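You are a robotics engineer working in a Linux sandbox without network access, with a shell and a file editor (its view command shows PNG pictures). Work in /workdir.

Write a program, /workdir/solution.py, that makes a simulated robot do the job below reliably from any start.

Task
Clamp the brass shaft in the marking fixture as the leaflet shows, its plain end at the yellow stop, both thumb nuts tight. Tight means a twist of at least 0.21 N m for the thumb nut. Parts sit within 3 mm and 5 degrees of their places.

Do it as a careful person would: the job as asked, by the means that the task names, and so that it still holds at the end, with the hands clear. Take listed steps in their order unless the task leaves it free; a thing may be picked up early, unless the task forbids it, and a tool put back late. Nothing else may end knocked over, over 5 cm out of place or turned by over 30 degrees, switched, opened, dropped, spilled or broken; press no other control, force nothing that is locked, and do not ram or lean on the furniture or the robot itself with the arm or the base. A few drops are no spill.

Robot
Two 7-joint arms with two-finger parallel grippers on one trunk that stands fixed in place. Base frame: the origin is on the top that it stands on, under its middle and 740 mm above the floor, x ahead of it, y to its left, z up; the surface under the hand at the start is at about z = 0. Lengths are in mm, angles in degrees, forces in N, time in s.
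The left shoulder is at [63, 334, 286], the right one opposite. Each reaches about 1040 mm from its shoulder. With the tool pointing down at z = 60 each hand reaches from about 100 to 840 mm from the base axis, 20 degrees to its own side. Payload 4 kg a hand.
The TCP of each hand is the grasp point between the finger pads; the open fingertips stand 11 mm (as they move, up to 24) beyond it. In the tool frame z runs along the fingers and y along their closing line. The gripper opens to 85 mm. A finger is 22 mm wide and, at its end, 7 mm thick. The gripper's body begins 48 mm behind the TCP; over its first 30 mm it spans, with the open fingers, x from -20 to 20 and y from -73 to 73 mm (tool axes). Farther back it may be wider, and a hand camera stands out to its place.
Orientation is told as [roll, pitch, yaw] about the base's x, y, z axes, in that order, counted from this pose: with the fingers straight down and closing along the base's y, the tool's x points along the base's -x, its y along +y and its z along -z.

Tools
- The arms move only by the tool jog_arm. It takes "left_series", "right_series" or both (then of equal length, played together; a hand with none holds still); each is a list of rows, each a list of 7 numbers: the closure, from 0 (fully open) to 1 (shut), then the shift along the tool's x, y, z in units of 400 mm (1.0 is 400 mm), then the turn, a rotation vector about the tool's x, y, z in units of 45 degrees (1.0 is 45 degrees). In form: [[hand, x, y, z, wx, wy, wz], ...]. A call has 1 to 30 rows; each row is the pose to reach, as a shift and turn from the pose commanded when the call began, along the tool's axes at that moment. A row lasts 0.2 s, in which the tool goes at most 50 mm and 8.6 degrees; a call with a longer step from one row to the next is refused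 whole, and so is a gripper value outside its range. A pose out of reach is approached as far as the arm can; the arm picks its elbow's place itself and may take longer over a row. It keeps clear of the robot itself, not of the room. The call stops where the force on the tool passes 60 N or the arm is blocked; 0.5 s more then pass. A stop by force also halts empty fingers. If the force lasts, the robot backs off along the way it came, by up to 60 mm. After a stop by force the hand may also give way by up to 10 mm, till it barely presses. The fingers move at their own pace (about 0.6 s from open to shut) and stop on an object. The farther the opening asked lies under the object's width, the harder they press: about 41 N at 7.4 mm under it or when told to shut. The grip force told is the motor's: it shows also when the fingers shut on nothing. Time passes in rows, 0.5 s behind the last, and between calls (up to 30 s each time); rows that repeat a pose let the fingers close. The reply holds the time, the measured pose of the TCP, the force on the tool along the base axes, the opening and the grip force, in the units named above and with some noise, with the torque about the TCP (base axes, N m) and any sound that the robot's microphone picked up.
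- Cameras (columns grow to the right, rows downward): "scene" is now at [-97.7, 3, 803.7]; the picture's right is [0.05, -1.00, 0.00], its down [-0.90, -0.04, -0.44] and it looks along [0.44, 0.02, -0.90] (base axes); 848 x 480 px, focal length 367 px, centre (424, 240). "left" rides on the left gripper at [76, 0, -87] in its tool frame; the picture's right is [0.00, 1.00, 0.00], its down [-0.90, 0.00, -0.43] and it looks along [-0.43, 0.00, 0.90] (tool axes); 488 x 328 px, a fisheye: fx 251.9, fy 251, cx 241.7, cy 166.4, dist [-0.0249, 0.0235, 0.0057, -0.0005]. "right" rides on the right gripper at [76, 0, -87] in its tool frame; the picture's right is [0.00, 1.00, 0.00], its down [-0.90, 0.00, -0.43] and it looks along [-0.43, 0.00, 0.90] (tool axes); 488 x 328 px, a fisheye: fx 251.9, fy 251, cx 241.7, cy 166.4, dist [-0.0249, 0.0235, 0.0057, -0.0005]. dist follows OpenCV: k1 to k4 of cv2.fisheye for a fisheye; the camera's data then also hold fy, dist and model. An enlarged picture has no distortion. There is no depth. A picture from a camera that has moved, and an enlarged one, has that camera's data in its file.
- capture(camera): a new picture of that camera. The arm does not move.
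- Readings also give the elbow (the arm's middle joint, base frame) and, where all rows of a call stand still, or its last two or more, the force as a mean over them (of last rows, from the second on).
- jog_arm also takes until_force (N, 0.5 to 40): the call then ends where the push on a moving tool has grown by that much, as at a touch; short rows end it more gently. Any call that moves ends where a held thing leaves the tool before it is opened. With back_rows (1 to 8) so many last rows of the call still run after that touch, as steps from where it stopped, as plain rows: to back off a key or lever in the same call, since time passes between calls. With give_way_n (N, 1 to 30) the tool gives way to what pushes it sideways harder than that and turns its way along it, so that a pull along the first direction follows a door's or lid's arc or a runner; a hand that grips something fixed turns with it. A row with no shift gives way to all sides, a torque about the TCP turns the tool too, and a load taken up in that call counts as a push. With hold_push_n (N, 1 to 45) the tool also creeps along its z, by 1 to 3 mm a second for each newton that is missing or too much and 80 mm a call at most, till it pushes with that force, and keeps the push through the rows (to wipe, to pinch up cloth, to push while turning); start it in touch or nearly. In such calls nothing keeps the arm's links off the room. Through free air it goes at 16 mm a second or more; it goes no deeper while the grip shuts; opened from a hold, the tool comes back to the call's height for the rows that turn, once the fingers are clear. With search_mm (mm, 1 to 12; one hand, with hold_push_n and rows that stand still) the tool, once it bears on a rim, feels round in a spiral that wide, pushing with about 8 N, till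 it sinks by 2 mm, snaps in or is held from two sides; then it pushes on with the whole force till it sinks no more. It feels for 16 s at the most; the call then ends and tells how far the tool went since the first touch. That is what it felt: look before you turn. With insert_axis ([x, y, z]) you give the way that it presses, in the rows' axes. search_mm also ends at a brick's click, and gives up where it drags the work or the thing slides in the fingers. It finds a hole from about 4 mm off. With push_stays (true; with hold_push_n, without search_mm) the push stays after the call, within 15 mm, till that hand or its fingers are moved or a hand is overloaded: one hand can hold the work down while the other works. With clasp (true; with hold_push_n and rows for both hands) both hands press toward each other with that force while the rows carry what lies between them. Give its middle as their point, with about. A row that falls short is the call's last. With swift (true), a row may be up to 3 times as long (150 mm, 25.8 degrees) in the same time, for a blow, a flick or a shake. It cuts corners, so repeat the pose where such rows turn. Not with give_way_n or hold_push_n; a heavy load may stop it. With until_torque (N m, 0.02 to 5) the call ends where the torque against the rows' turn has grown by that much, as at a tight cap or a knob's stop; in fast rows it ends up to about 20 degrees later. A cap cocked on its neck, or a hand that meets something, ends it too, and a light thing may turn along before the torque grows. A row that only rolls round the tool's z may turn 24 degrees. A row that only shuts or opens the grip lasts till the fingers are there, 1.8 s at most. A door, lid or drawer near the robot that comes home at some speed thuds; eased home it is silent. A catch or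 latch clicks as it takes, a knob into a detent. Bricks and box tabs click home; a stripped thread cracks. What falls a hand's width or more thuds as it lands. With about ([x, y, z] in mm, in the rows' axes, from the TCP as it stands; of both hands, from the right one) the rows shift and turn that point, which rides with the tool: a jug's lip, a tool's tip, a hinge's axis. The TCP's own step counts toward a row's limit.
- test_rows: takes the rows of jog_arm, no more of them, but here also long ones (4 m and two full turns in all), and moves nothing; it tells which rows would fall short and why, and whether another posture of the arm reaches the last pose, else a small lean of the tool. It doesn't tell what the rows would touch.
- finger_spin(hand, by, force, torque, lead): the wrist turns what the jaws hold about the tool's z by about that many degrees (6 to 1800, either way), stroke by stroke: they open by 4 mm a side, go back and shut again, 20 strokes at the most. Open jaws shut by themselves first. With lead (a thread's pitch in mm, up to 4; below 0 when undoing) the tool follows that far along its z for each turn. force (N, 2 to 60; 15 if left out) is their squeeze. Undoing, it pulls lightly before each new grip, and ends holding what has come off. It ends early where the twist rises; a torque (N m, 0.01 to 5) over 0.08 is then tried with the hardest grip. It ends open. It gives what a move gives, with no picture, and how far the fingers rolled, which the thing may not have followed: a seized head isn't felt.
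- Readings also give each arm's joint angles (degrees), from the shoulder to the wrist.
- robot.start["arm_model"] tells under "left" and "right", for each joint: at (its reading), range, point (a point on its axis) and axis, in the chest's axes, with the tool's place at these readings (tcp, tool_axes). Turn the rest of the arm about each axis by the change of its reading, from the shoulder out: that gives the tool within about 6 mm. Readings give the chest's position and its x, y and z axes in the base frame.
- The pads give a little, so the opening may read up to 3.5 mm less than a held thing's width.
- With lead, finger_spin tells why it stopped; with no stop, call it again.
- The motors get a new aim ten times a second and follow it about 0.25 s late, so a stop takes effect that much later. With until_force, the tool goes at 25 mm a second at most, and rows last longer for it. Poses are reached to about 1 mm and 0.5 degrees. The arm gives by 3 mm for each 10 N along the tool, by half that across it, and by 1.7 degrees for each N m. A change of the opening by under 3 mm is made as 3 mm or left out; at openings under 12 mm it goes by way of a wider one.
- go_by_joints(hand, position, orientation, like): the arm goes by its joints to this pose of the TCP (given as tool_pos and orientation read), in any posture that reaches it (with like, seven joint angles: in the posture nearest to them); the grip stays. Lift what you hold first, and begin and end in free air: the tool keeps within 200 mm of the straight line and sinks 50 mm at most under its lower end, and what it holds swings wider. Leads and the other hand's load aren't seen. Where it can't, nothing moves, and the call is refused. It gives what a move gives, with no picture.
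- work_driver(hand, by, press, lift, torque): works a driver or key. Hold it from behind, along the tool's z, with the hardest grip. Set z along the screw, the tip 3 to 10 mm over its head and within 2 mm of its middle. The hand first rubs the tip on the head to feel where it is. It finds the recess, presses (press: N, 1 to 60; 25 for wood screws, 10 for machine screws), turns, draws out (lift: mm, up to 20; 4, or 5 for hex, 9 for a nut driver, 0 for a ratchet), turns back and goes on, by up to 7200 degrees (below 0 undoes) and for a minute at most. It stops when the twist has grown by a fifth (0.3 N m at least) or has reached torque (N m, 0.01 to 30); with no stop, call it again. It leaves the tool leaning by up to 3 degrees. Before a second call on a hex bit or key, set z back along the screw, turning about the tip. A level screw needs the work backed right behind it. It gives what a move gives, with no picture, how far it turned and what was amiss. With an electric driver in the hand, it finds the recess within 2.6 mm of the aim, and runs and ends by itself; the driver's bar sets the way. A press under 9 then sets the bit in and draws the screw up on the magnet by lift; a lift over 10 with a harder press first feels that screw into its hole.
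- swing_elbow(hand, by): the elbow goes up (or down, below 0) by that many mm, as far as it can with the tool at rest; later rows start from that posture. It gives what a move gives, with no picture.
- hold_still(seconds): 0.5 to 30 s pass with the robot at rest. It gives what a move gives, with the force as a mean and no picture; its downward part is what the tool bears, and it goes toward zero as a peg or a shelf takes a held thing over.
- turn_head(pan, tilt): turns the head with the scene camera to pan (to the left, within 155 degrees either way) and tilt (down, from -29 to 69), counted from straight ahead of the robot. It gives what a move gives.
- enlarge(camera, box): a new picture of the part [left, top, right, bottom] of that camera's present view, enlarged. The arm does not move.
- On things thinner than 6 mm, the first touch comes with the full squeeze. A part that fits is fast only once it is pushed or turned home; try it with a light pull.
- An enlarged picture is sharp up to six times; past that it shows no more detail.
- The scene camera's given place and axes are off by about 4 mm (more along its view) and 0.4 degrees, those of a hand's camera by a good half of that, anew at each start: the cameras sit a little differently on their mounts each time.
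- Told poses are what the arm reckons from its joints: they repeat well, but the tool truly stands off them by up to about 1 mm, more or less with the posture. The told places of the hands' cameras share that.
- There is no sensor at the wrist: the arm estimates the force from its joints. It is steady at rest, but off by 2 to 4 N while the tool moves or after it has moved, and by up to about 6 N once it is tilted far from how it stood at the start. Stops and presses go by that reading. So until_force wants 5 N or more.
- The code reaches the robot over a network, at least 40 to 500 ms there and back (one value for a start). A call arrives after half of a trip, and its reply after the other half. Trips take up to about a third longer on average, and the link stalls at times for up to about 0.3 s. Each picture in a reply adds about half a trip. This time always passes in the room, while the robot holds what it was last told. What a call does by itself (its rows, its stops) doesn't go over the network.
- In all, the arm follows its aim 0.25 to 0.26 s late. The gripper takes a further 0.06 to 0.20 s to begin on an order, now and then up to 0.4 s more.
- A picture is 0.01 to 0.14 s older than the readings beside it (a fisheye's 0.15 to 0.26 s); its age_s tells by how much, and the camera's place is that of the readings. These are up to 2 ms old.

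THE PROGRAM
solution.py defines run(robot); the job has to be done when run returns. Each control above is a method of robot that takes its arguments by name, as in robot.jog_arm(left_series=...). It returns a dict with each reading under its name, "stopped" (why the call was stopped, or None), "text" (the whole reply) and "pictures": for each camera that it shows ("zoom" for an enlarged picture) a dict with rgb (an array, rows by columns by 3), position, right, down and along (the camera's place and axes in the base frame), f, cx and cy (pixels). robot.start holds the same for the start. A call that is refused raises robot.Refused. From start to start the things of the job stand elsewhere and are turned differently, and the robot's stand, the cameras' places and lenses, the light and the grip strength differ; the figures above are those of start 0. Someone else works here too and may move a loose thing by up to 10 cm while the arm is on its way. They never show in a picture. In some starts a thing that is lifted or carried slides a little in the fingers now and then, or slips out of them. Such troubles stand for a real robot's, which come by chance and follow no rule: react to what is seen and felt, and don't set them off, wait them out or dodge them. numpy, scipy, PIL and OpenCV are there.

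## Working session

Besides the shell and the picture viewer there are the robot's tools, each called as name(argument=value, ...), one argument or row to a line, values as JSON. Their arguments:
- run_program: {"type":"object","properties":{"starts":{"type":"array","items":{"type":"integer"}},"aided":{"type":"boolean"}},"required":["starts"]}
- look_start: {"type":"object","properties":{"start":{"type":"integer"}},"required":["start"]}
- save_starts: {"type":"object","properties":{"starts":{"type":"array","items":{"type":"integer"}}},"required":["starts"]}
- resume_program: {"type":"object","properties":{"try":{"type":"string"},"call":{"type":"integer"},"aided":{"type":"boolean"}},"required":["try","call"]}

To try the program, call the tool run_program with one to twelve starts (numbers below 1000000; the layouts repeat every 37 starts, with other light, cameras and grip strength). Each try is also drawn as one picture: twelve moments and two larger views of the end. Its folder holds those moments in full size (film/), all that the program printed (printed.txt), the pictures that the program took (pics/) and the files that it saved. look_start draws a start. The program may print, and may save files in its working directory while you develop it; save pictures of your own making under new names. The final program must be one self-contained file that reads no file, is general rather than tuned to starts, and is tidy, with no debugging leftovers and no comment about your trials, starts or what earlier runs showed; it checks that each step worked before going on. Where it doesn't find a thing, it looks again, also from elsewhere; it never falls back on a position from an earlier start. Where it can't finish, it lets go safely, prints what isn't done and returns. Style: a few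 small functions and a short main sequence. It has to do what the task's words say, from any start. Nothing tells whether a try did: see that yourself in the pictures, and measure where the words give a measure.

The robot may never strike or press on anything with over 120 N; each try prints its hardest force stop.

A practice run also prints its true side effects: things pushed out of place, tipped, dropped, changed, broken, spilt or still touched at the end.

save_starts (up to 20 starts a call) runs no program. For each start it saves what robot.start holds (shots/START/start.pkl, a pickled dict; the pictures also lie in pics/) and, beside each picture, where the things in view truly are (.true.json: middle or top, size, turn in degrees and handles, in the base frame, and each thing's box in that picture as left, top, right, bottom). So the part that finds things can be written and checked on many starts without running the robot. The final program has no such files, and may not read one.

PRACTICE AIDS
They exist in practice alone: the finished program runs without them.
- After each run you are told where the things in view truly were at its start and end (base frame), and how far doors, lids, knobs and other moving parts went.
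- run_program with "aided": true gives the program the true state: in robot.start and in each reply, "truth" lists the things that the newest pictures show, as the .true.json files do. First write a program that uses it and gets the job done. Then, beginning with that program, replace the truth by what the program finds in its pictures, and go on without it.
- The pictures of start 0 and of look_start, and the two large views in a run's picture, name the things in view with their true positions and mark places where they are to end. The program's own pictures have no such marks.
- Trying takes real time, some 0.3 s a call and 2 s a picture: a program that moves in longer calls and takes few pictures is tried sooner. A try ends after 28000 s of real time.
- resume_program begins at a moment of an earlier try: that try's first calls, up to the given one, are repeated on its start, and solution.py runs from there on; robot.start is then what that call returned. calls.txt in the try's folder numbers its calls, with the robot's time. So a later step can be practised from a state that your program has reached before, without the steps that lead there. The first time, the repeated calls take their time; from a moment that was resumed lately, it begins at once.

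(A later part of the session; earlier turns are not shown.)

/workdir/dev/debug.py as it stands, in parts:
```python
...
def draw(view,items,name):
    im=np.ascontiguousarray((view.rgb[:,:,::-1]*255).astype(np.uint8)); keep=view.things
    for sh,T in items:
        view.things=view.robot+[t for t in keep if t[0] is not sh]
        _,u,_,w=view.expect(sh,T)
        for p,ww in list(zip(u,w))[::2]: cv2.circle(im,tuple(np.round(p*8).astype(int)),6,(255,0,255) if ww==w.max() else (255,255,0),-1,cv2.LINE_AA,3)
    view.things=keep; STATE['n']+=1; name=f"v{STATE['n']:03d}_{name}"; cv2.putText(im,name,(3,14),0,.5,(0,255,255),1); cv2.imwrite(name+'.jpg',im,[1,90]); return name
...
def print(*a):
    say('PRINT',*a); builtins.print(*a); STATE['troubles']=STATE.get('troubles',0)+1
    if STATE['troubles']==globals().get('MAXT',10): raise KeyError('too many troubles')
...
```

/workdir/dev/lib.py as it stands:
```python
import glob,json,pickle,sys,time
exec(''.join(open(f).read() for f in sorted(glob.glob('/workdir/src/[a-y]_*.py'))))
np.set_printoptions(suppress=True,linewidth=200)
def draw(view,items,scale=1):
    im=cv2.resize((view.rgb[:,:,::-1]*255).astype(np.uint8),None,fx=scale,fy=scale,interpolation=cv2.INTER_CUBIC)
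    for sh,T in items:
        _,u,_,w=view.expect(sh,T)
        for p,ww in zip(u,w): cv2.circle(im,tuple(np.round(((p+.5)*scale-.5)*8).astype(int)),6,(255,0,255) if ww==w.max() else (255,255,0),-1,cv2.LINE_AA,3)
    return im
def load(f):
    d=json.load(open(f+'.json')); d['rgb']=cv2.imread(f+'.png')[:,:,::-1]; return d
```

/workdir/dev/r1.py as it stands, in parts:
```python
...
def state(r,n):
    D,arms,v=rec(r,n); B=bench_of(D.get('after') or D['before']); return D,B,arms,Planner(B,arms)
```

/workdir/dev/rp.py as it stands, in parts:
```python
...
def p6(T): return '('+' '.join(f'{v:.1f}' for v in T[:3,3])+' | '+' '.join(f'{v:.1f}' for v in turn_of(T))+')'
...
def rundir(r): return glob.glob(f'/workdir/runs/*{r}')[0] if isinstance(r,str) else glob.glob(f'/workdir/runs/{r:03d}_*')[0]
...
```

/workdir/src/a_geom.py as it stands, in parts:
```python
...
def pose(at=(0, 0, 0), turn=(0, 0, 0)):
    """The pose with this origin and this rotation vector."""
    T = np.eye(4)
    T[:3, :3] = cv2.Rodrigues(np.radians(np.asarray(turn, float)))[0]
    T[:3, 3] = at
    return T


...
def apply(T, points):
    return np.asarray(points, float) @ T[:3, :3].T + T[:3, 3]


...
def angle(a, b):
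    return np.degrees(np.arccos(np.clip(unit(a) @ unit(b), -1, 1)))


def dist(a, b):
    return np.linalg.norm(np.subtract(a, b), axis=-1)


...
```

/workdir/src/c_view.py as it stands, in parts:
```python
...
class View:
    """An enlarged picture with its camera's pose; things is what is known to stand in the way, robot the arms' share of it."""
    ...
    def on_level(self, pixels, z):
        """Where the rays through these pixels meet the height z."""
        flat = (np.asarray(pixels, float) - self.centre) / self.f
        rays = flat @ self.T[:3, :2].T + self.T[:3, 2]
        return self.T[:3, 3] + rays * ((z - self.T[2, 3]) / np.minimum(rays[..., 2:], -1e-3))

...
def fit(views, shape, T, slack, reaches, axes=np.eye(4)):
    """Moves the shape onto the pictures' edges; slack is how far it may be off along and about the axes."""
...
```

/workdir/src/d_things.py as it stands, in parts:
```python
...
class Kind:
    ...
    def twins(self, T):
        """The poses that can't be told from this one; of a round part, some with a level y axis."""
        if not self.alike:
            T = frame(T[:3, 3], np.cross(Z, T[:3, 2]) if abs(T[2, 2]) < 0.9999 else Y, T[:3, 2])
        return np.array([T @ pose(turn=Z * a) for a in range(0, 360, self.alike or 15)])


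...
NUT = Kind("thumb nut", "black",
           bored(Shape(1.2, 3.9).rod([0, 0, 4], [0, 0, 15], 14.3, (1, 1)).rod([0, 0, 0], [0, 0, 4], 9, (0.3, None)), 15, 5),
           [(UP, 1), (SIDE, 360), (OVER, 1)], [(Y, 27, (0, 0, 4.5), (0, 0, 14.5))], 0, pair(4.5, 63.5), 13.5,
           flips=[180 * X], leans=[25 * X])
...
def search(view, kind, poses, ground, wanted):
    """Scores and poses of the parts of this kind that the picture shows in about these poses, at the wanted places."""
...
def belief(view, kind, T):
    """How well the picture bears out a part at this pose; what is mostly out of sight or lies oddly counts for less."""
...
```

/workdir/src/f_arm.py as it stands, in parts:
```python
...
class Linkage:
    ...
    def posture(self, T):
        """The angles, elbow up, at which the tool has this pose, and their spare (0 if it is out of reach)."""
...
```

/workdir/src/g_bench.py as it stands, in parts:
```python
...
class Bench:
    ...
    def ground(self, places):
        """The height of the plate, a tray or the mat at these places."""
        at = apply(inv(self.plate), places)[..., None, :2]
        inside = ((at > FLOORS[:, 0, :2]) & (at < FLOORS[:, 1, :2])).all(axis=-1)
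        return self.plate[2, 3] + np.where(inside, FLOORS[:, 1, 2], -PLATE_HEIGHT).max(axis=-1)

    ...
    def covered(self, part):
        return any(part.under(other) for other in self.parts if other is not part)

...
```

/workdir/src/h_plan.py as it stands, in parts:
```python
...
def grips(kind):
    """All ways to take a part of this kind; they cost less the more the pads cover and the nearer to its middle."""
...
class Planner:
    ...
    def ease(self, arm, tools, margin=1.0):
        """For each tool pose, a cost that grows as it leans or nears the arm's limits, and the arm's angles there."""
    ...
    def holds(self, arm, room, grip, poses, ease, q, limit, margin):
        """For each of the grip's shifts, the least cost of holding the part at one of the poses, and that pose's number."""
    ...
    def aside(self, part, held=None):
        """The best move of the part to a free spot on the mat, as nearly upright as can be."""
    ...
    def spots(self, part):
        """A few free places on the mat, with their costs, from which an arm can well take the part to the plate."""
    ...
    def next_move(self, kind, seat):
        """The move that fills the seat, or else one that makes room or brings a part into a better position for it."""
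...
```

View /tmp/m2.png

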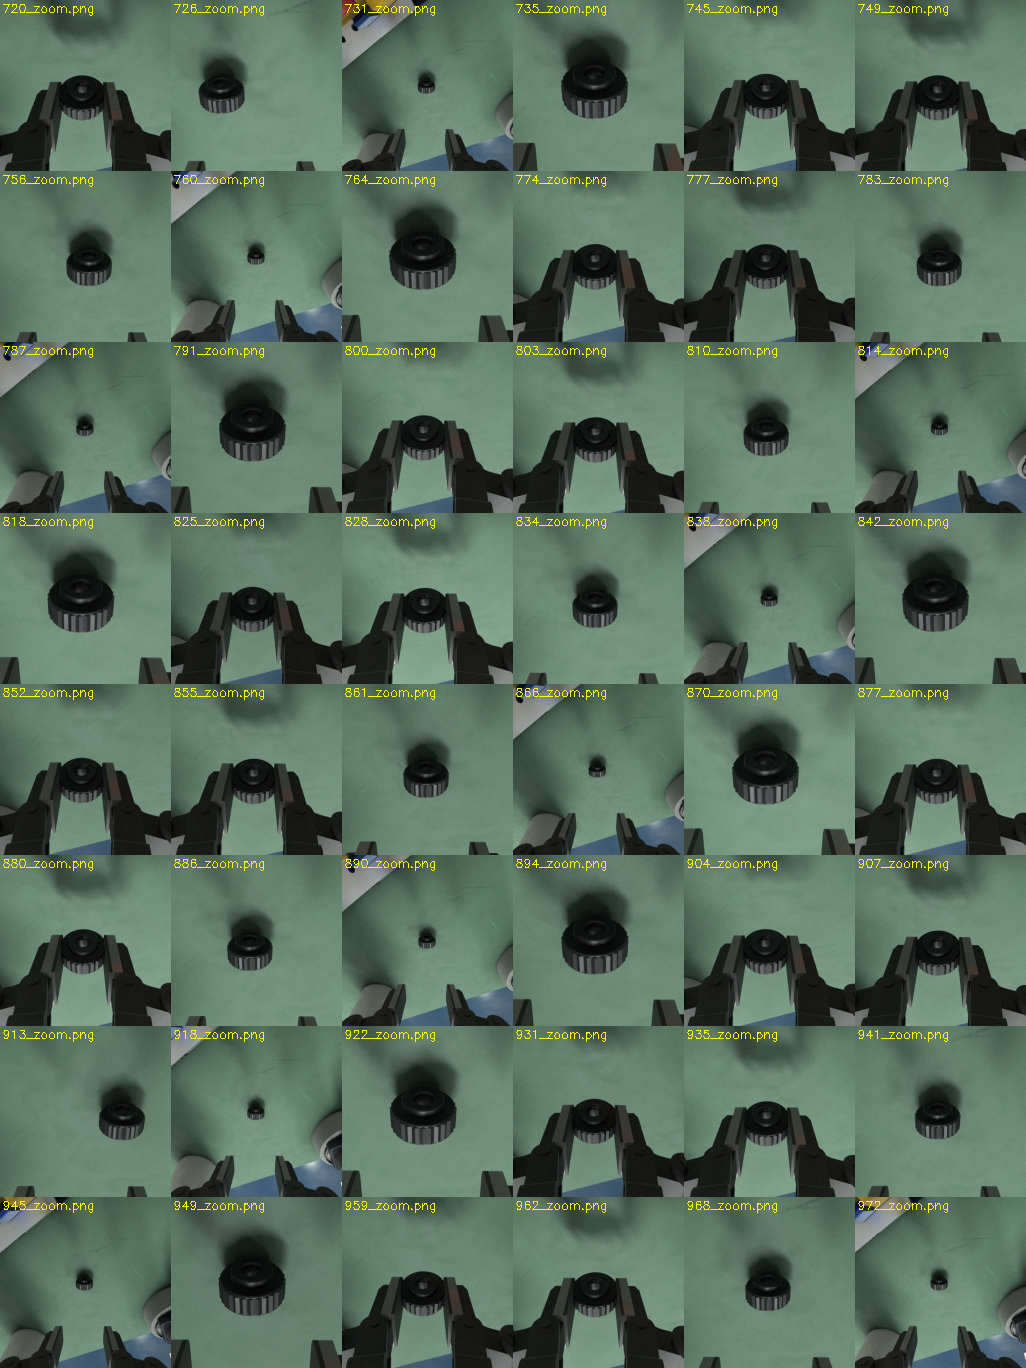

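```bash
cd /workdir; cat dev/r1.py; cat dev/rp.py; cat dev/plan1.py; cat dev/par.sh; cat dev/py; ls runs/040_start101; cd runs/040_start101/pics; for n in 665 669 675 680 705 731 945 972 976 986; do f=$(ls ${n}_zoom.json 2>/dev/null); [ -n "$f" ] && python3 -c "
import json,sys; d=json.load(open('$f')); print($n,[round(v) for v in d['position']],[round(v,2) for v in d['along']])"; done; ls | tail -8
```

```text
from rp import *
np.set_printoptions(precision=1)
def why(P,arm,goal,held=None):
    room,(pieces,pads)=P.room([held.part] if held else ()),hand(arm.opening,arm.opening)
    if held:
        load = apply(inv(held.grasp), held.part.kind.shape.pieces)
        pieces, pads = np.vstack([pieces, load]), np.r_[pads, np.zeros(len(load))]
    ends = (arm.T, arm.q), (goal, arm.posture(goal)[0])
    a, b = (arm.polar(*end) for end in ends); print(a.round(),b.round(),arm.q,arm.posture(goal))
    def margin(*tools): return min(10, *(dist(T[:2, 3], end[:2, 3]) / 6 - 1 for T in tools for end in (arm.T, goal)))
    upright = [arm.polar(frame(T[:3, 3], T[:3, 1], -Z), q) for T, q in ends]
    for (n,vias), height in itertools.product(enumerate([[], upright] + [[[r, c[1], 0, 0, 0, c[5]] for c in (a, b)] for r in (340, 270)]),(0, 210, 330)):
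        stops = [a, *(np.r_[c[:2], max(c[2], height, min(a[2], b[2])), c[3:]] for c in (a, *vias, b)), b]
        legs=[arm.arc(*two) for two in itertools.pairwise(stops)]
        path,across=sum(legs,[]),slice(len(legs[0])-1,1-len(legs[-1]) or None)
        g=[room.gaps(np.hstack([apply(A, pieces), apply(B, pieces)]) - 6 * Z, pads + margin(A, B))[0] for A, B in itertools.pairwise(path[across])]
        post=arm.track(arm.q,path); other=[o for o in P.arms if o is not arm][0]
        k=next((k for k in range(1,len(path)+1) if not arm.track(arm.q,path[:k])),None) if not post else None
        print(n,height,'gap',round(min(g),1),np.argmin(g),len(g),path[across][np.argmin(g)][:3,3].round(),'track',bool(post),(k,len(path),(arm.track(arm.q,path[:k-1]) or [0])[-1]) if k else '',post and [(i,round(gap_between(arm.limbs(q),other.parked)),round(room.gaps(arm.limbs(q)[7:15,None,:3],arm.limbs(q)[7:15,3]+2.5)[0])) for i,q in enumerate(post[across]) if not P.forearm_clear(arm,q,room,2)][:4])
def state(r,n):
    D,arms,v=rec(r,n); B=bench_of(D.get('after') or D['before']); return D,B,arms,Planner(B,arms)
"""replay helpers for recorded views"""
from lib import *
from montage import montage
def p6(T): return '('+' '.join(f'{v:.1f}' for v in T[:3,3])+' | '+' '.join(f'{v:.1f}' for v in turn_of(T))+')'
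def pp(p): return f"{p.kind.name.split()[-1]}({' '.join(f'{v:.1f}' for v in p.middle)} T{angle(p.T[:3,2],Z):.0f} s{p.score:.2f})"
def rundir(r): return glob.glob(f'/workdir/runs/*{r}')[0] if isinstance(r,str) else glob.glob(f'/workdir/runs/{r:03d}_*')[0]
def rec(r,n):
    d=rundir(r); D=pickle.load(open(glob.glob(f'{d}/v{n:03d}_*.pkl')[0],'rb'))
    class R: start=pickle.load(open(d+'/start.pkl','rb'))
    arms=Arm(R,'left'),Arm(R,'right')
    for a,(q,T,w) in zip(arms,D['arms']): a.q,a.T,a.width,a.opening=q,T,w,round(w)
    V=D['view']; t=V['told']
    v=View(dict(rgb=V['rgb'],f=V['f'],cx=V['centre'][0]+.5,cy=V['centre'][1]+.5,position=t[:3,3],down=t[:3,1],along=t[:3,2]),[(TRUNK,np.eye(4))]+[t for a in arms for t in a.in_the_way()]); v.T=V['T']
    for a in arms: a.can_follow=lambda path:True
    return D,arms,v
class Far:
    T=pose([0,0,2000]); eye=(0,0,2000)
    def grain(s,p): return 1.0
def bench_of(b):
    B=Bench.__new__(Bench); B.plate,B.mat,B.leaflet=b['plate'],b['mat'],b['leaflet']; B.parts=[]; B.last_view=Far()
    for k,T,sc,seat in b['parts']:
        p=Part(KINDS[k],T,sc,Far()); p.seat=None if seat is None else min(KINDS[k].seats,key=lambda s:np.abs(s-seat).sum()); B.parts.append(p)
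    return B
from rp import *
RUNS={int(d.split('start')[1]):d for d in glob.glob('/workdir/runs/01[012]_*')}
def bench(s):
    B=Bench.__new__(Bench); B.plate,B.mat,B.leaflet,ps=pickle.load(open(f'/workdir/dev/benches/bench{s}.pkl','rb')); B.parts=[Part(KINDS[k],T,max(sc,.65),Far()) for k,T,sc in ps]
    B.mat=np.where((B.mat>600)&[True,False],B.plate[0,3]+420,B.mat)
    for p in B.parts:      # level and ground them
        p.T=p.kind.levelled(p.T,400); c=apply(p.T,p.kind.shape.pieces); g=(c[...,2]-B.ground(c)).min()
        if -7<g<5: p.T=raised(p.T,-g)
    return B
def arms_for(s):
    class R: start=pickle.load(open(RUNS[s]+'/log.pkl','rb'))['start']
    arms=Arm(R,'left'),Arm(R,'right')
    for a in arms: a.T=a.parking; a.q=a.posture(a.T)[0]
    return arms
def sim(s):
    B=bench(s); P=Planner(B,arms_for(s)); out=[]
    for kind in KINDS:
        for seat in kind.seats:
            for n in range(5):
                t0=time.time()
                try: m=P.next_move(kind,seat)
                except Trouble as e: out.append(f'!!{kind.name}'+''.join(pp(p) for p in B.loose() if p.kind is kind)); break
                lean=[angle((T@m.grasp)[:3,2],-Z) for T in (m.start,m.goal)]
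                if m.seat is None or m.cost>5 or max(lean)>20: out.append(f"{m.part.kind.name.split()[-1]}{'' if m.seat is not None else f'>T{angle(m.start[:3,2],Z):.0f}-{angle(m.goal[:3,2],Z):.0f}'}:{m.arm.side[0]}{m.width} c{m.cost:.1f} L{lean[0]:.0f}/{lean[1]:.0f}")
                m.part.T,m.part.seat=(m.goal if m.seat is None else B.plate@m.seat),m.seat
                if m.seat is not None: break
            else: out.append('!!LOOP')
    return out
if __name__=='__main__':
    for s in map(int,sys.argv[1:]): print(s,' | '.join(sim(s)),flush=True)
#!/bin/bash
# par.sh script args... : splits the args over two processes
cd /workdir/dev; s=$1; shift; a=(); b=(); i=0
for x in "$@"; do if ((i++ % 2)); then b+=($x); else a+=($x); fi; done
./py $s "${a[@]}" > /tmp/o1 2>&1 & ./py $s "${b[@]}" > /tmp/o2 2>&1; wait; cat /tmp/o1 /tmp/o2
#!/bin/bash
# runs a script (or stdin) with dev on the path
export OMP_NUM_THREADS=1 OPENBLAS_NUM_THREADS=1
PYTHONPATH=$PYTHONPATH:/workdir/dev exec python3 "$@"
calls.txt
film
film.png
pics
printed.txt
solution.py
665 [319, -171, 195] [0.0, -0.24, -0.97]
669 [250, 38, 98] [-0.71, 0.41, -0.57]
675 [250, 38, 139] [-0.71, 0.41, -0.57]
680 [226, 55, 206] [-0.57, 0.33, -0.76]
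705 [221, 68, 206] [-0.56, 0.33, -0.76]
731 [233, 88, 207] [-0.55, 0.34, -0.76]
945 [224, 72, 207] [-0.56, 0.32, -0.76]
972 [224, 73, 207] [-0.56, 0.33, -0.76]
976 [224, 72, 141] [-0.56, 0.32, -0.76]
986 [224, 72, 142] [-0.57, 0.32, -0.76]
968_zoom.json
968_zoom.png
972_zoom.json
972_zoom.png
976_zoom.json
976_zoom.png
986_zoom.json
986_zoom.png
```

```bash
cd /workdir; cat src/f_arm.py src/e_hand.py
```

```text
# ---------------------------------------------------------------- the arms

PITCH = 1.25        # of the nuts' thread


class Trouble(Exception):
    """A step did not go as planned."""


class Blocked(Trouble):
    """An arm can't get to where it was meant to go."""


def stride(A, B):
    return max(dist(A[:3, 3], B[:3, 3]) / 44, turns(A, B) / 7.5)


def line(A, B, step=44.0):
    """Poses from A (left out) straight to B, each a row's length at most from the one before."""
    turn, count = turn_of(inv(A) @ B), int(max(stride(A, B), dist(A[:3, 3], B[:3, 3]) / step)) + 1
    return [pose((B[:3, 3] - A[:3, 3]) * t) @ A @ pose(turn=turn * t) for t in np.arange(1, count + 1) / count]


class Linkage:
    """The model of one arm. Angles and poses may come in stacks."""

    def __init__(self, model, chest):
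        self.zero, self.range = np.array(model["at"]), np.array(model["range"])
        self.points, self.axes = np.array(model["point"]) + chest, unit(np.array(model["axis"]))
        self.tool = frame(model["tcp"] + chest, *np.array(model["tool_axes"])[1:])
        self.foot = self.points[0] * [1, 1, 0]

    def chain(self, q):
        """The tool's pose and the joints' points and axes at these angles."""
        turns = Rotation.from_rotvec((self.axes * (q - self.zero)[..., None]).reshape(-1, 3), degrees=True)
        T, points, axes = np.tile(np.eye(4), (*q.shape[:-1], 1, 1)), [], []
        for turn, point, axis in zip(np.moveaxis(turns.as_matrix().reshape(*q.shape, 3, 3), -3, 0), self.points, self.axes):
            points.append(T[..., :3, :3] @ point + T[..., :3, 3])
            axes.append(T[..., :3, :3] @ axis)
            T[..., :3, :3] = T[..., :3, :3] @ turn
            T[..., :3, 3] = points[-1] - T[..., :3, :3] @ point
        return T @ self.tool, np.stack(points, axis=-2), np.stack(axes, axis=-2)

    def toward(self, q, goal, lift=0.0):
        """One least step of the joints to the goal, raising the elbow a little if asked; and the miss before it."""
        T, points, axes = self.chain(q)
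        Jt = np.concatenate([np.cross(axes, T[..., None, :3, 3] - points) / 300, axes], axis=-1)
        J = Jt.swapaxes(-1, -2)
        turn = Rotation.from_matrix(goal[..., :3, :3] @ T[..., :3, :3].swapaxes(-1, -2)).as_rotvec()
        miss = np.concatenate([(goal - T)[..., :3, 3] / 300, turn], axis=-1)[..., None]
        up = lift * np.cross(axes, points[..., 3:4, :] - points)[..., 2:] / 300 * (np.arange(7) < 3)[:, None]
        change = (up + Jt @ np.linalg.solve(J @ Jt + 1e-4 * np.eye(6), miss - J @ up))[..., 0]
        excess = np.maximum(1, np.abs(change).max(axis=-1, keepdims=True) / 0.7)
        return q + np.degrees(change) / excess, dist(miss[..., 0], 0) * 300

    def spare(self, q):
        """How far the angles are from the nearest limit, in shares of the least that a planned pose must have."""
        room = np.minimum(q - self.range[:, 0], self.range[:, 1] - q) / [10, 10, 10, 2, 10, 6, 15]
        return np.minimum(room.min(axis=-1), (q[..., 3] - 8) / 28)

    def posture(self, T):
        """The angles, elbow up, at which the tool has this pose, and their spare (0 if it is out of reach)."""
        x, y, _ = np.moveaxis(T[..., :3, 3] - WRIST * T[..., :3, 2] - self.foot, -1, 0)
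        bearing, heading = np.degrees(np.arctan2(y, x)), np.degrees(np.arctan2(T[..., 0, 1], -T[..., 1, 1]))
        q = np.tile([0, 25, 0, 95, 0, 60, 0.0], (*T.shape[:-2], 1))
        q[..., 0], q[..., 6] = bearing * self.axes[0, 2], ((heading - bearing + 180) % 360 - 180) * self.axes[6, 2]
        for lift in [0] * 3 + [0.5] * 4 + [0] * 2:
            q, miss = self.toward(q, T, lift)
        return q, self.spare(q) * (miss < 1.5)

    def track(self, q, path):
        """The postures in which the arm would follow the path, or None if it can't."""
        postures, bound = [], [0, 1, 0, 1, 1, 1, 1]     # the arm keeps the other two in their ranges by swinging its elbow
        least = min(0.25, self.spare(q * bound) - 0.15)
        for goal in path:
            for _ in range(3):
                q, miss = self.toward(q, goal)
            if miss > 3 or self.spare(q * bound) < least:
                return None
            postures.append(q)
        return postures

    def polar(self, T, q):
        """A tool pose as the wrist's radius and bearing from the stand, the TCP's height, a lean (two angles) and a roll."""
        x, y, _ = apply(T, -WRIST * Z) - self.foot
        bearing = np.degrees(np.arctan2(y, x))
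        T = pose(turn=-bearing * Z) @ T
        lean = unit(np.cross(-Z, T[:3, 2])) * angle(-Z, T[:3, 2])
        across = pose(turn=-lean) @ T[:, 0]
        roll = np.degrees(np.arctan2(across[1], across[0]))
        return np.array([np.hypot(x, y), bearing, T[2, 3], *lean[:2], roll + 360 * round((q[6] * self.axes[6, 2] - roll) / 360)])

    def from_polar(self, c):
        T = pose(self.foot, c[1] * Z) @ pose(c[0] * X, [c[3], c[4], 0]) @ pose(turn=c[5] * Z) @ pose(-WRIST * Z, 180 * X)
        return raised(T, c[2] - T[2, 3])

    def arc(self, a, b):
        """Poses from one polar pose (left out) round the stand to another."""
        rough = [self.from_polar(c) for c in np.linspace(a, b, 7)]
        count = int(6.2 * max(map(stride, rough, rough[1:]))) + 1
        return [self.from_polar(c) for c in np.linspace(a, b, count + 1)[1:]]

    def limbs(self, q):
        """Balls that fill the upper arm, the forearm and the hand."""
        T, p, _ = self.chain(q)
        return beads([(p[1], p[3], 52), (p[3], p[5], 48), (p[5], apply(T, [0, 0, -110]), 44),
                      (apply(T, [70, 0, -120]), T[:3, 3], 40)])


class Arm(Linkage):
    """One arm with its latest readings and its plain moves."""

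    def __init__(self, robot, side):
        super().__init__(robot.start["arm_model"][side], np.array(robot.start["chest position"]))
        self.robot, self.side, self.opening, self.mount = robot, side, 85, np.eye(4)
        self.parking = self.from_polar([250, 66 * np.sign(self.foot[1]), 330, 0, 0, 0])
        self.parked = self.limbs(self.posture(self.parking)[0])
        self.parked = np.vstack([self.parked, self.parked - [0, 0, 110, 0]])       # the other arm needs room to rise, too
        self.note(robot.start)

    def note(self, reply):
        self.T, self.angles = pose(reply[self.side + "_tool_pos"]), list(reply[self.side + "_orientation"])
        self.T[:3, :3] = Rotation.from_euler("xyz", self.angles, degrees=True).as_matrix() * [-1, 1, -1]
        self.q, self.width = np.array(reply[self.side + "_joint angles"]), reply[self.side + "_grip_width"]
        return reply

    def in_the_way(self):
        """The arm's shapes with their poses, as they hide things from a camera."""
        p, opening = self.chain(self.q)[1], round(self.width)
        limbs = Shape(100).rod(p[1], p[3], 62).rod(p[3], p[5], 55)
        return [(STAND, pose(self.foot)), (limbs, np.eye(4)), (palm(opening), self.T), (fingers(opening), self.T)]

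    def picture(self, point, radius):
        """An enlarged picture of what lies within the radius of the point."""
        lens, way = self.robot.start["pictures"][self.side], apply(inv(self.T @ CAMERA), point)
        middle = [lens["cx"], lens["cy"]] + lens["f"] * unit(way[:2]) * np.radians(angle(way, Z))
        side = int(np.clip(2 * lens["f"] * np.arctan2(radius, dist(way, 0)), 82, 300))
        low = np.clip(middle - side / 2, 0, np.array(np.shape(lens["rgb"])[1::-1]) - side).astype(int)
        return self.robot.enlarge(camera=self.side, box=[*low.tolist(), *(low + side).tolist()])["pictures"]["zoom"]

    def series(self, path):
        """The poses as the rows of one call."""
        rows, turn = [], 0 * Z
        for D in inv(self.T) @ np.array(path):
            turn = min((turn_of(D) - whole * unit(turn_of(D)) for whole in (0, 360)), key=lambda v: dist(v, turn))
            rows.append([1 - self.opening / 85, *(D[:3, 3] / 400).tolist(), *(turn / 45).tolist()])
        return {self.side + "_series": rows}

    def can_follow(self, path):
        rows = [path[round(i)] for i in np.linspace(0, len(path) - 1, min(len(path), 30))]
        return "fall short" not in self.robot.test_rows(**self.series(rows))["text"]

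    def jog(self, path, **options):
        """Follows the poses, one a row; gives why it was stopped, or None."""
        for i in range(0, len(path), 30):
            if i and stride(self.T, path[i]) > 1.13:
                return "it fell short"
            stopped = self.note(self.robot.jog_arm(**self.series(path[i:i + 30]), **options))["stopped"]
            if stopped:
                return stopped
        return None

    def go(self, path):
        stopped = self.jog(path)
        if stopped or stride(self.T, path[-1]) > 0.3:
            raise Trouble(f"the {self.side} arm did not arrive ({stopped})")

    def settle(self, goal):
        """Goes straight to the goal and takes out what error is left."""
        for _ in range(4):
            if dist(goal[:2, 3], self.T[:2, 3]) > 0.3 or stride(self.T, goal) > 0.07:
                self.go(line(self.T, goal))

    def touch(self, way, step):
        """Goes this way, in steps of this length, until it touches something; gives how far it fell short."""
        goal = pose(way) @ self.T
        self.jog(line(self.T, goal, step), until_force=6)
        return (goal - self.T)[:3, 3] @ unit(way)

    def lower(self, height, step=2.0):
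        return self.touch(Z * (height - self.T[2, 3]), step)

    def feel(self):
        """Feels round for the hole on whose rim the held thing bears, and pushes it in."""
        self.jog([self.T] * 2, hold_push_n=8, search_mm=4, insert_axis=(-self.T[2, :3]).tolist())

    def lift(self, by, step=15.0):
        self.go(line(self.T, raised(self.T, by), step))

    def rise(self, height):
        """Goes straight up to this height, or as far as it can."""
        path = line(self.T, raised(self.T, height - self.T[2, 3]), 25) if self.T[2, 3] < height else []
        while path and not self.can_follow(path):
            path.pop()
        self.jog(path)

    def set_opening(self, opening):
        if opening != self.opening:
            self.opening = opening
            self.jog([self.T])

    def spin(self, by, torque):
        """Turns a nut, stroke by stroke, by this angle at the most; gives why it stopped and how far the fingers rolled."""
        reply = self.note(self.robot.finger_spin(hand=self.side, by=by, lead=PITCH if by > 0 else -PITCH, torque=torque))
        self.opening = round(self.width)
        return reply["stopped"] or "", reply["fingers rolled"]

    def rest(self):
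        self.note(self.robot.hold_still(seconds=0.5))

    def raise_elbow(self):
        """Brings the elbow back over the line from shoulder to wrist, from which long moves make it stray."""
        best, spare = self.posture(self.T)
        if not spare or self.chain(best)[1][3, 2] - self.chain(self.q)[1][3, 2] > 8:
            self.note(self.robot.swing_elbow(hand=self.side, by=400))
        if spare and abs(best[1]) < 15 and abs(self.q[2] - best[2]) > 25:
            with contextlib.suppress(self.robot.Refused):
                self.note(self.robot.go_by_joints(hand=self.side, position=self.T[:3, 3].tolist(),
                                                  orientation=self.angles, like=best.tolist()))


# ---------------------------------------------------------------- the robot's shape

WRIST = 310         # from the TCP back to the wrist joint
CAMERA = frame([76, 0, -87], [-0.903, 0, -0.429], [-0.429, 0, 0.903])      # in the tool frame
TRUNK = Shape(20).rod([0, 0, 0], [0, 0, 65], 53).box([-40, -29, 0], [74, 29, 122]).solid(
    [(x + dx, y, z) for x, z in ((5, 122), (-70, 480)) for dx in (-30, 18) for y in (-20, 20)])
STAND = Shape(20).rod([0, 0, 0], [0, 0, 345], 53).box([-64, -42, 0], [0, 42, 85])


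def fingertip(opening):
    """How far the fingertips stand beyond the TCP."""
    return np.sqrt(57.15 ** 2 - (opening / 2 - 4.7) ** 2) - 32.5


@functools.cache
def fingers(opening):
    shape, y, z = Shape(), opening / 2, fingertip(opening)
    for s in (-1, 1):
        shape.box([-11, s * y, z - 37.5], [11, s * (y + 7), z])
        shape.box([-7.5, s * (y + 7), z - 42], [7.5, s * (y + 13.5), z - 7])
    return shape


def pad_shape(opening):
    """The two finger pads, exactly enough to gauge a camera on them."""
    shape, y, z = Shape(1), opening / 2 + 0.1, fingertip(opening)
    corner = [(6 + 5 * np.cos(a), z - 5 + 5 * np.sin(a)) for a in np.radians(range(0, 91, 15))]
    for s in (-1, 1):
        shape.prism([(-11, z - 37.5), (11, z - 37.5)] + corner + [(-x, h) for x, h in corner[::-1]],
                    sorted((s * y, s * (y + 6.6))), 0)
        shape.edge(steps([11, s * (y + 1.6), z - 37.5], [11, s * (y + 1.6), z - 5], 1), Z, X, X, 0)
        shape.box([-13, s * (y + 1.6), z - 60], [9, s * (y + 14), z - 20])
    return shape


@functools.cache
def palm(opening):
    """The hand from the fingers' joints up to the wrist."""
    shape, y, z = Shape(gap=20), opening / 2, fingertip(opening)
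    knuckle = (y + 24, z - 53)
    links = [((y + 8, z - 45), knuckle, 14), (knuckle, (62, -72 - opening / 4), 14), ((y + 7, z - 60), (12.7, -80), 19)]
    for s, (a, b, half) in itertools.product((-1, 1), links):
        shape.solid([(x, s * (p[0] + dy), p[1] + dz) for p in (a, b) for x in (-half, half)
                     for dy, dz in ((-7.5, 0), (7.5, 0), (0, -7.5), (0, 7.5))])
    shape.solid([(x, s * dy, dz) for x in (-19, 19) for s in (-1, 1) for dy, dz in ((20, -48), (42, -84), (38, -104))])
    shape.solid([(x, dy, dz) for dy in (-13, 13) for x, dz in ((64, -95), (87, -85), (98, -107), (75, -118), (38, -126))])
    shape.box([-54, -13, -122], [-30, 13, -84]).box([33, -46, -171], [79, 46, -137])
    return shape.rod([0, 0, -200], [0, 0, -102], 38)


@functools.cache
def hand(shut, wide):
    """The hand's convex pieces as it moves between two openings, and how much to thicken each for safety."""
    pieces = np.concatenate([fingers(shut).pieces[:, :12], fingers(wide).pieces[:, :12]], axis=1)
    wrist = Shape(50).rod([0, 0, -WRIST - 45], [0, 0, -200], 46)
    pieces = np.vstack([pieces, palm(wide).pieces, wrist.pieces])
    return pieces, np.r_[np.zeros(4), np.full(6, 1.0), np.full(len(pieces) - 10, 4.0)]


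def beads(capsules, count=7):
    """Capsules as rows of balls: x, y, z, radius."""
    return np.vstack([np.column_stack([np.linspace(a, b, count), np.full(count, r)]) for a, b, r in capsules])


def gap_between(balls, others):
    return (dist(balls[:, None, :3], others[:, :3]) - balls[:, None, 3] - others[:, 3]).min()
```

```bash
cd /workdir; ls runs/038_start27/*.pkl | tail -5; grep -n "FILL thumb" -A14 runs/038_start27/log.txt | cut -c1-220 | tail -24
cat > dev/nutsim.py <<'E'
from r1 import *
def setup(r):
    d=rundir(r); n=int(sorted(glob.glob(d+'/v*_spot.pkl'))[-1].split('/v')[-1][:3])
    D,B,arms,P=state(r,n)
    for a in arms: a.T=a.parking; a.q=a.posture(a.T)[0]
    return B,arms,P
def pm(m): return m and f"{m.arm.side} c{m.cost:.1f} {'SEAT' if m.seat is not None else 'aside'} T{angle(m.start[:3,2],Z):.0f}->{angle(m.goal[:3,2],Z):.0f} L{angle((m.start@m.grasp)[:3,2],-Z):.0f}/{angle((m.goal@m.grasp)[:3,2],-Z):.0f} at {m.goal[:2,3].round()}"
E
dev/py - <<'E'
from nutsim import *
B,arms,P=setup('038_start27')
print(p6(B.plate),[a.foot for a in arms],p6(B.leaflet))
nut=[p for p in B.parts if p.kind is NUT][-1]; seat=nut.seat; nut.seat=None
nut.T=pose([140,120,0])@NUT.rests[2]
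print(P.spots(nut))
for i in range(4):
    m=P.next_move(NUT,seat); print(pm(m)); nut.T=m.goal
    if m.seat is not None: break
E
```

```text
runs/038_start27/v118_spot.pkl
runs/038_start27/v119_hold.pkl
runs/038_start27/v120_hold.pkl
runs/038_start27/v121_hold.pkl
runs/038_start27/v122_spot.pkl
252-[892s c563] touch left -0.0 moved [ 0.1  0.7 -5.4] dF [-1.3  0.3 -0.7]
253-[894s c564]   grip 43 -> 19 w 27.6 moved [ 0.  -0.2  0.2] dF [-0.1 -0.1  0.4]
254-[896s c567] v089_hold slip (1.2 -2.3 -1.3 | -0.1 -0.0 0.0) a0.84 w27.6 plate (0.0 0.0 0.0 | 0.0 0.0 0.0) nut(170.4 -189.8 55.2 T0 s0.90) seat left w27 c0.7 L0/0 TRUE[-2.4 -1.2 -2.2]T1
255-[896s c567] took w 27.6
256-[902s c571] v090_hold slip (-0.2 -0.1 0.7 | 0.1 -0.0 0.0) a0.85 w27.6 plate (-0.8 -0.4 -0.2 | 0.0 0.0 0.1) nut(313.6 146.5 135.9 T0 s0.90) seat left w27 c0.5 L0/0 TRUE[-2.6 -1.5 -1.9]T1
257-[905s c574] v091_hold slip (0.1 0.4 0.0 | -0.0 -0.0 0.0) a0.76 w27.6 plate (-0.1 -0.0 -0.0 | 0.0 0.0 0.1) nut(311.2 146.6 108.4 T0 s0.90) seat left w27 c0.5 L0/0 TRUE[-2.2 -0.6 -2.4]T1
258-[905s c574] settle 0 [-0.1 -0.1  0.8] 0.1
259-[908s c575] touch left 2.8 moved [  0.3  -0.9 -10.5] dF [ 0.6 -1.3  1.5]
--
269:[1088s c583] FILL thumb nut
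270-[1088s c583] plan nut(286.0 -192.8 15.3 T90 s0.83) ASIDE right w27 c0.1 L52/38 TRUE[-2.  -2.2 -1.3]T90
271-[1106s c593] v093_spot nut(284.2 -196.6 15.4 T90 s0.73) lack []
272-[1106s c593] plan nut(284.2 -196.6 15.4 T90 s0.73) ASIDE right w27 c-0.9 L52/38 TRUE[-0.2  1.6 -1.4]T90
273-[1110s c597] v094_spot nut(284.1 -202.0 15.2 T90 s0.74) lack []
274-[1110s c597] plan nut(284.1 -202.0 15.2 T90 s0.74) ASIDE right w27 c-0.8 L30/60 TRUE[-0.1  7.  -1.2]T90
275-[1122s c603] v095_spot nut(282.3 -193.4 15.3 T90 s0.84) lack []
276-[1122s c603] plan nut(282.3 -193.4 15.3 T90 s0.84) ASIDE right w27 c-0.5 L53/38 TRUE[ 1.7 -1.6 -1.3]T90
277-[1131s c608] v096_spot nut(283.9 -196.2 15.4 T90 s0.72) lack []
278-[1131s c608] plan nut(283.9 -196.2 15.4 T90 s0.72) ASIDE right w27 c-0.8 L52/38 TRUE[ 0.1  1.2 -1.4]T90
279-[1135s c612] v097_spot nut(284.0 -201.5 15.2 T90 s0.77) lack []
280-[1135s c612] plan nut(284.0 -201.5 15.2 T90 s0.77) ASIDE right w27 c-0.8 L30/60 TRUE[ 0.   6.5 -1.2]T90
281-[1145s c617] v098_spot nut(282.3 -193.2 15.3 T90 s0.84) lack []
282-[1145s c617] plan nut(282.3 -193.2 15.3 T90 s0.84) ASIDE right w27 c-0.5 L53/38 TRUE[ 1.7 -1.8 -1.3]T90
283-[1155s c622] v099_spot nut(284.0 -196.1 15.4 T90 s0.75) lack []
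(304.3 196.4 19.6 | 0.0 0.0 0.3) [array([ 60.1, 329.9,   0. ]), array([  60.1, -330.1,    0. ])] (505.5 216.6 0.0 | -0.0 0.0 2.2)
[(array([140, 120,   0]), np.float64(0.19721897609995187)), (array([140, 260,   0]), np.float64(0.31797556136423843)), (array([460, -80,   0]), np.float64(0.6955888270663912)), (array([ 440, -220,    0]), np.float64(0.8921593646260044))]Traceback (most recent call last):
  File "<stdin>", line 8, in <module>
  File "<string>", line 1376, in next_move
lib.Trouble: no way was found to bring the thumb nut to its place
```

```bash
cd /workdir; dev/py - <<'E'
from nutsim import *
B,arms,P=setup('038_start27')
nut=[p for p in B.parts if p.kind is NUT][-1]; seat=nut.seat; nut.seat=None
print([pp(p) for p in B.parts])
for xy in [(140,120),(140,260),(460,-80),(440,-220),(300,-200),(200,-100)]:
    nut.T=pose([*xy,B.ground(np.array([*xy,0.]))])@NUT.rests[2]
    print(xy,pp(nut),B.covered(nut),[(s.tolist(),round(c,2)) for s,c in P.spots(nut)],pm(P.aside(nut)))
    room=P.room([nut])
    out=[]
    for g in grips(NUT):
        starts=NUT.twins(nut.T)
        lean=angle((starts[0]@g.T)[:3,2],-Z)
        if lean>63: continue
        best=np.inf
        for arm in arms:
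            e,q=P.ease(arm,starts@g.T)
            c,w=P.holds(arm,room,g,starts,e,q,20,1.0)
            best=min(best,(c+g.costs).min())
        out.append((round(lean),round(best,1)))
    print('   ',sorted(out))
E
```

```text
['washer(308.5 246.4 80.6 T0 s0.98)', 'washer(309.0 146.4 80.6 T0 s0.94)', 'block(279.0 246.3 29.8 T0 s0.92)', 'strap(311.0 246.4 70.6 T0 s0.92)', 'strap(311.5 146.4 70.6 T0 s0.91)', 'block(279.5 146.3 29.8 T0 s0.91)', 'stop(279.7 121.3 34.8 T0 s0.87)', 'post(342.0 146.6 36.3 T0 s0.80)', 'post(341.5 246.6 36.3 T0 s0.74)', 'shaft(279.2 204.1 51.1 T90 s0.62)', 'nut(309.1 146.5 90.6 T0 s0.00)', 'nut(308.6 246.5 90.6 T0 s0.00)']
(140, 120) nut(140.0 120.0 9.1 T180 s0.00) False [([140, 120, 0], np.float64(0.2)), ([140, 260, 0], np.float64(0.32)), ([460, -80, 0], np.float64(0.7)), ([440, -220, 0], np.float64(0.89))] right c0.4 aside T180->90 L60/30 at [133. 124.]
    [(0, np.float64(1.3)), (8, np.float64(1.6)), (8, np.float64(1.6)), (15, np.float64(1.8)), (15, np.float64(1.8)), (23, np.float64(2.1)), (23, np.float64(2.1)), (30, np.float64(2.5)), (30, np.float64(2.5)), (38, np.float64(2.8)), (38, np.float64(2.8)), (45, np.float64(3.1)), (45, np.float64(3.2)), (53, np.float64(3.5)), (53, np.float64(3.6)), (60, np.float64(4.3)), (60, inf)]
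(140, 260) nut(140.0 260.0 9.1 T180 s0.00) False [([140, 260, 0], np.float64(0.19)), ([140, 120, 0], np.float64(0.32)), ([460, -80, 0], np.float64(0.79)), ([440, -220, 0], np.float64(1.0))] right c0.1 aside T180->90 L60/30 at [133. 124.]
    [(0, inf), (8, np.float64(1.8)), (8, inf), (15, np.float64(2.1)), (15, np.float64(4.8)), (23, np.float64(2.4)), (23, np.float64(2.4)), (30, np.float64(2.5)), (30, np.float64(2.7)), (38, np.float64(2.7)), (38, np.float64(2.8)), (45, np.float64(3.1)), (45, np.float64(3.1)), (53, np.float64(3.5)), (53, np.float64(3.5)), (60, np.float64(4.0)), (60, inf)]
(460, -80) nut(460.0 -80.0 9.1 T180 s0.00) False [([460, -80, 0], np.float64(0.33)), ([140, 100, 0], np.float64(0.56)), ([440, -220, 0], np.float64(0.58)), ([140, 240, 0], np.float64(0.62))] right c0.2 aside T180->90 L60/30 at [464. -86.]
    [(0, np.float64(1.3)), (8, np.float64(1.6)), (8, np.float64(1.6)), (15, np.float64(1.8)), (15, np.float64(1.9)), (23, np.float64(2.1)), (23, np.float64(2.2)), (30, np.float64(2.5)), (30, np.float64(2.6)), (38, np.float64(2.7)), (38, np.float64(2.8)), (45, np.float64(3.1)), (45, np.float64(3.1)), (53, np.float64(3.5)), (53, np.float64(3.5)), (60, np.float64(4.0)), (60, inf)]
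(440, -220) nut(440.0 -220.0 9.1 T180 s0.00) False [([460, -160, 0], np.float64(0.45)), ([360, -260, 0], np.float64(0.55)), ([520, -280, 0], np.float64(0.62)), ([140, 100, 0], np.float64(0.63))] left c0.5 aside T180->90 L60/30 at [ 460. -152.]
    [(0, np.float64(1.3)), (8, np.float64(1.6)), (8, np.float64(1.6)), (15, np.float64(1.8)), (15, np.float64(1.9)), (23, np.float64(2.2)), (23, np.float64(2.2)), (30, np.float64(2.5)), (30, np.float64(2.5)), (38, np.float64(2.8)), (38, np.float64(2.8)), (45, np.float64(3.1)), (45, np.float64(3.1)), (53, np.float64(3.5)), (53, np.float64(3.5)), (60, np.float64(4.0)), (60, inf)]
(300, -200) nut(300.0 -200.0 9.1 T180 s0.00) False [([460, -80, 0], np.float64(0.52)), ([140, 100, 0], np.float64(0.53)), ([360, -260, 0], np.float64(0.55)), ([140, 240, 0], np.float64(0.64))] left c0.9 aside T180->90 L60/30 at [147.  96.]
    [(0, np.float64(1.3)), (8, np.float64(1.6)), (8, np.float64(1.7)), (15, np.float64(1.8)), (15, np.float64(1.9)), (23, np.float64(2.1)), (23, np.float64(2.2)), (30, np.float64(2.5)), (30, np.float64(2.5)), (38, np.float64(2.7)), (38, np.float64(2.8)), (45, np.float64(3.1)), (45, np.float64(3.1)), (53, np.float64(3.5)), (53, np.float64(3.6)), (60, np.float64(4.5)), (60, inf)]
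(200, -100) nut(200.0 -100.0 9.1 T180 s0.00) False [([140, 100, 0], np.float64(0.4)), ([140, 240, 0], np.float64(0.52)), ([460, -80, 0], np.float64(0.58)), ([360, -260, 0], np.float64(0.69))] left c1.0 aside T180->90 L45/45 at [456. -74.]
    [(0, np.float64(1.3)), (8, np.float64(1.6)), (8, np.float64(1.6)), (15, np.float64(1.8)), (15, np.float64(1.9)), (23, np.float64(2.1)), (23, np.float64(2.1)), (30, np.float64(2.5)), (30, np.float64(2.5)), (38, np.float64(2.8)), (38, np.float64(2.9)), (45, np.float64(3.1)), (45, np.float64(3.3)), (53, np.float64(3.6)), (53, np.float64(3.8)), (60, np.float64(5.1)), (60, inf)]
```

```bash
cd /workdir; cat dev/lib.py | head -40; sed -n 1,224p src/c_view.py | grep -n "def \|^class"; cat runs/040_start101/pics/684_zoom.json
```

```text
import glob,json,pickle,sys,time
exec(''.join(open(f).read() for f in sorted(glob.glob('/workdir/src/[a-y]_*.py'))))
np.set_printoptions(suppress=True,linewidth=200)
def draw(view,items,scale=1):
    im=cv2.resize((view.rgb[:,:,::-1]*255).astype(np.uint8),None,fx=scale,fy=scale,interpolation=cv2.INTER_CUBIC)
    for sh,T in items:
        _,u,_,w=view.expect(sh,T)
        for p,ww in zip(u,w): cv2.circle(im,tuple(np.round(((p+.5)*scale-.5)*8).astype(int)),6,(255,0,255) if ww==w.max() else (255,255,0),-1,cv2.LINE_AA,3)
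    return im
def load(f):
    d=json.load(open(f+'.json')); d['rgb']=cv2.imread(f+'.png')[:,:,::-1]; return d
7:class View:
10:    def __init__(self, picture, robot, mount=np.eye(4)):
20:    def eye(self):
23:    def project(self, points):
27:    def on_level(self, pixels, z):
33:    def grain(self, point):
37:    def shows(self, points):
51:    def share(self, shape, T):
56:    def expect(self, shape, T, anywhere=False):
66:    def colours(self):
84:    def painted(self):
88:    def filling(self, shape, T, colour):
98:    def has(self, colour, points):
101:    def steel(self, shape, T):
112:    def edge_maps(self):
122:    def edges_at(self, pixels, normals, shifts=(0, 0)):
129:    def match(self, shape, T, reach):
151:def clearness(across, along, light):
157:def disc(radius):
161:def from_above(pictures, robot, low, high, grain=0.75):
168:    def lens(p):
177:def fit(views, shape, T, slack, reaches, axes=np.eye(4)):
196:def best_fit(view, shape, T, shifts, slack, reaches, axes=np.eye(4)):
205:def slid(view, shape, T, doubt):
212:def agreement(view, shape, T):
{"position": [224.8, 56.0, 142.8], "right": [-0.503, -0.8643, -0.0014], "down": [-0.6633, 0.3849, 0.6418], "along": [-0.5542, 0.3237, -0.7668], "f": 1050.7, "cx": 242.4, "cy": 286.3, "age_s": 0.223}
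```

```bash
cd /workdir; dev/py - <<'E'
from nutsim import *
B,arms,P=setup('038_start27')
d='/workdir/runs/040_start101/pics/'
ims=[]
for n in (649,654,675,680,684,700,705,709,735,976):
    v=View(load(d+f'{n}_zoom'),[]); v.things=[]
    res=search(v,NUT,NUT.lying+NUT.leaning,B.ground,lambda p:dist(p[:,:2],v.on_level(np.array(v.rgb.shape[1::-1])/2,10)[:2])<60)
    s,T=max(res,key=lambda r:r[0])
    fits=[fit([v],NUT.shape,T@f,[5,5,5,4,4,10],(5,4,3,2,1,1,.5)) for f in NUT.flips]
    print(n,round(s,2),[(apply(T,NUT.shape.middle).round(1),round(angle(T[:3,2],Z)),round(belief(v,NUT,T),2)) for T in fits])
    ims+=[cv2.resize(draw(v,[(NUT.shape,T)]),(300,300)) for T in fits]
cv2.imwrite('/tmp/m3.png',np.vstack([np.hstack(ims[i:i+4]) for i in range(0,20,4)]))
E
```

```text
649 0.72 [(array([ 321.7, -172.9,   10.9]), 21, np.float64(0.72)), (array([ 321.7, -174.4,   14.6]), 159, np.float64(0.88))]
654 0.77 [(array([ 321.9, -174.4,    9.7]), 1, np.float64(0.8)), (array([ 321.9, -174.4,   13.8]), 179, np.float64(0.77))]
675 0.91 [(array([141.5, 106.9,  16.6]), 91, np.float64(0.92)), (array([137.7, 109.1,  16.1]), 89, np.float64(0.79))]
680 0.9 [(array([140.9, 107.1,  17.1]), 90, np.float64(0.9)), (array([137.4, 109.1,  16.6]), 89, np.float64(0.83))]
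684 0.96 [(array([141.2, 107.2,  15.8]), 90, np.float64(0.95)), (array([137.9, 109.1,  15.9]), 90, np.float64(0.89))]
700 0.98 [(array([136.9, 118.9,  16.1]), 91, np.float64(0.98)), (array([133.4, 120.9,  15.9]), 89, np.float64(0.87))]
705 0.89 [(array([136.3, 118.9,  17.2]), 91, np.float64(0.89)), (array([132.8, 120.9,  16.6]), 89, np.float64(0.82))]
709 0.95 [(array([137.1, 118.6,  16.3]), 90, np.float64(0.95)), (array([133.7, 120.5,  16.4]), 90, np.float64(0.88))]
735 0.93 [(array([150.6, 140.9,  16.1]), 90, np.float64(0.94)), (array([147.3, 142.8,  16.2]), 90, np.float64(0.87))]
976 0.93 [(array([139.3, 122.9,  15.6]), 90, np.float64(0.93)), (array([135.9, 124.9,  15.7]), 90, np.float64(0.85))]
```

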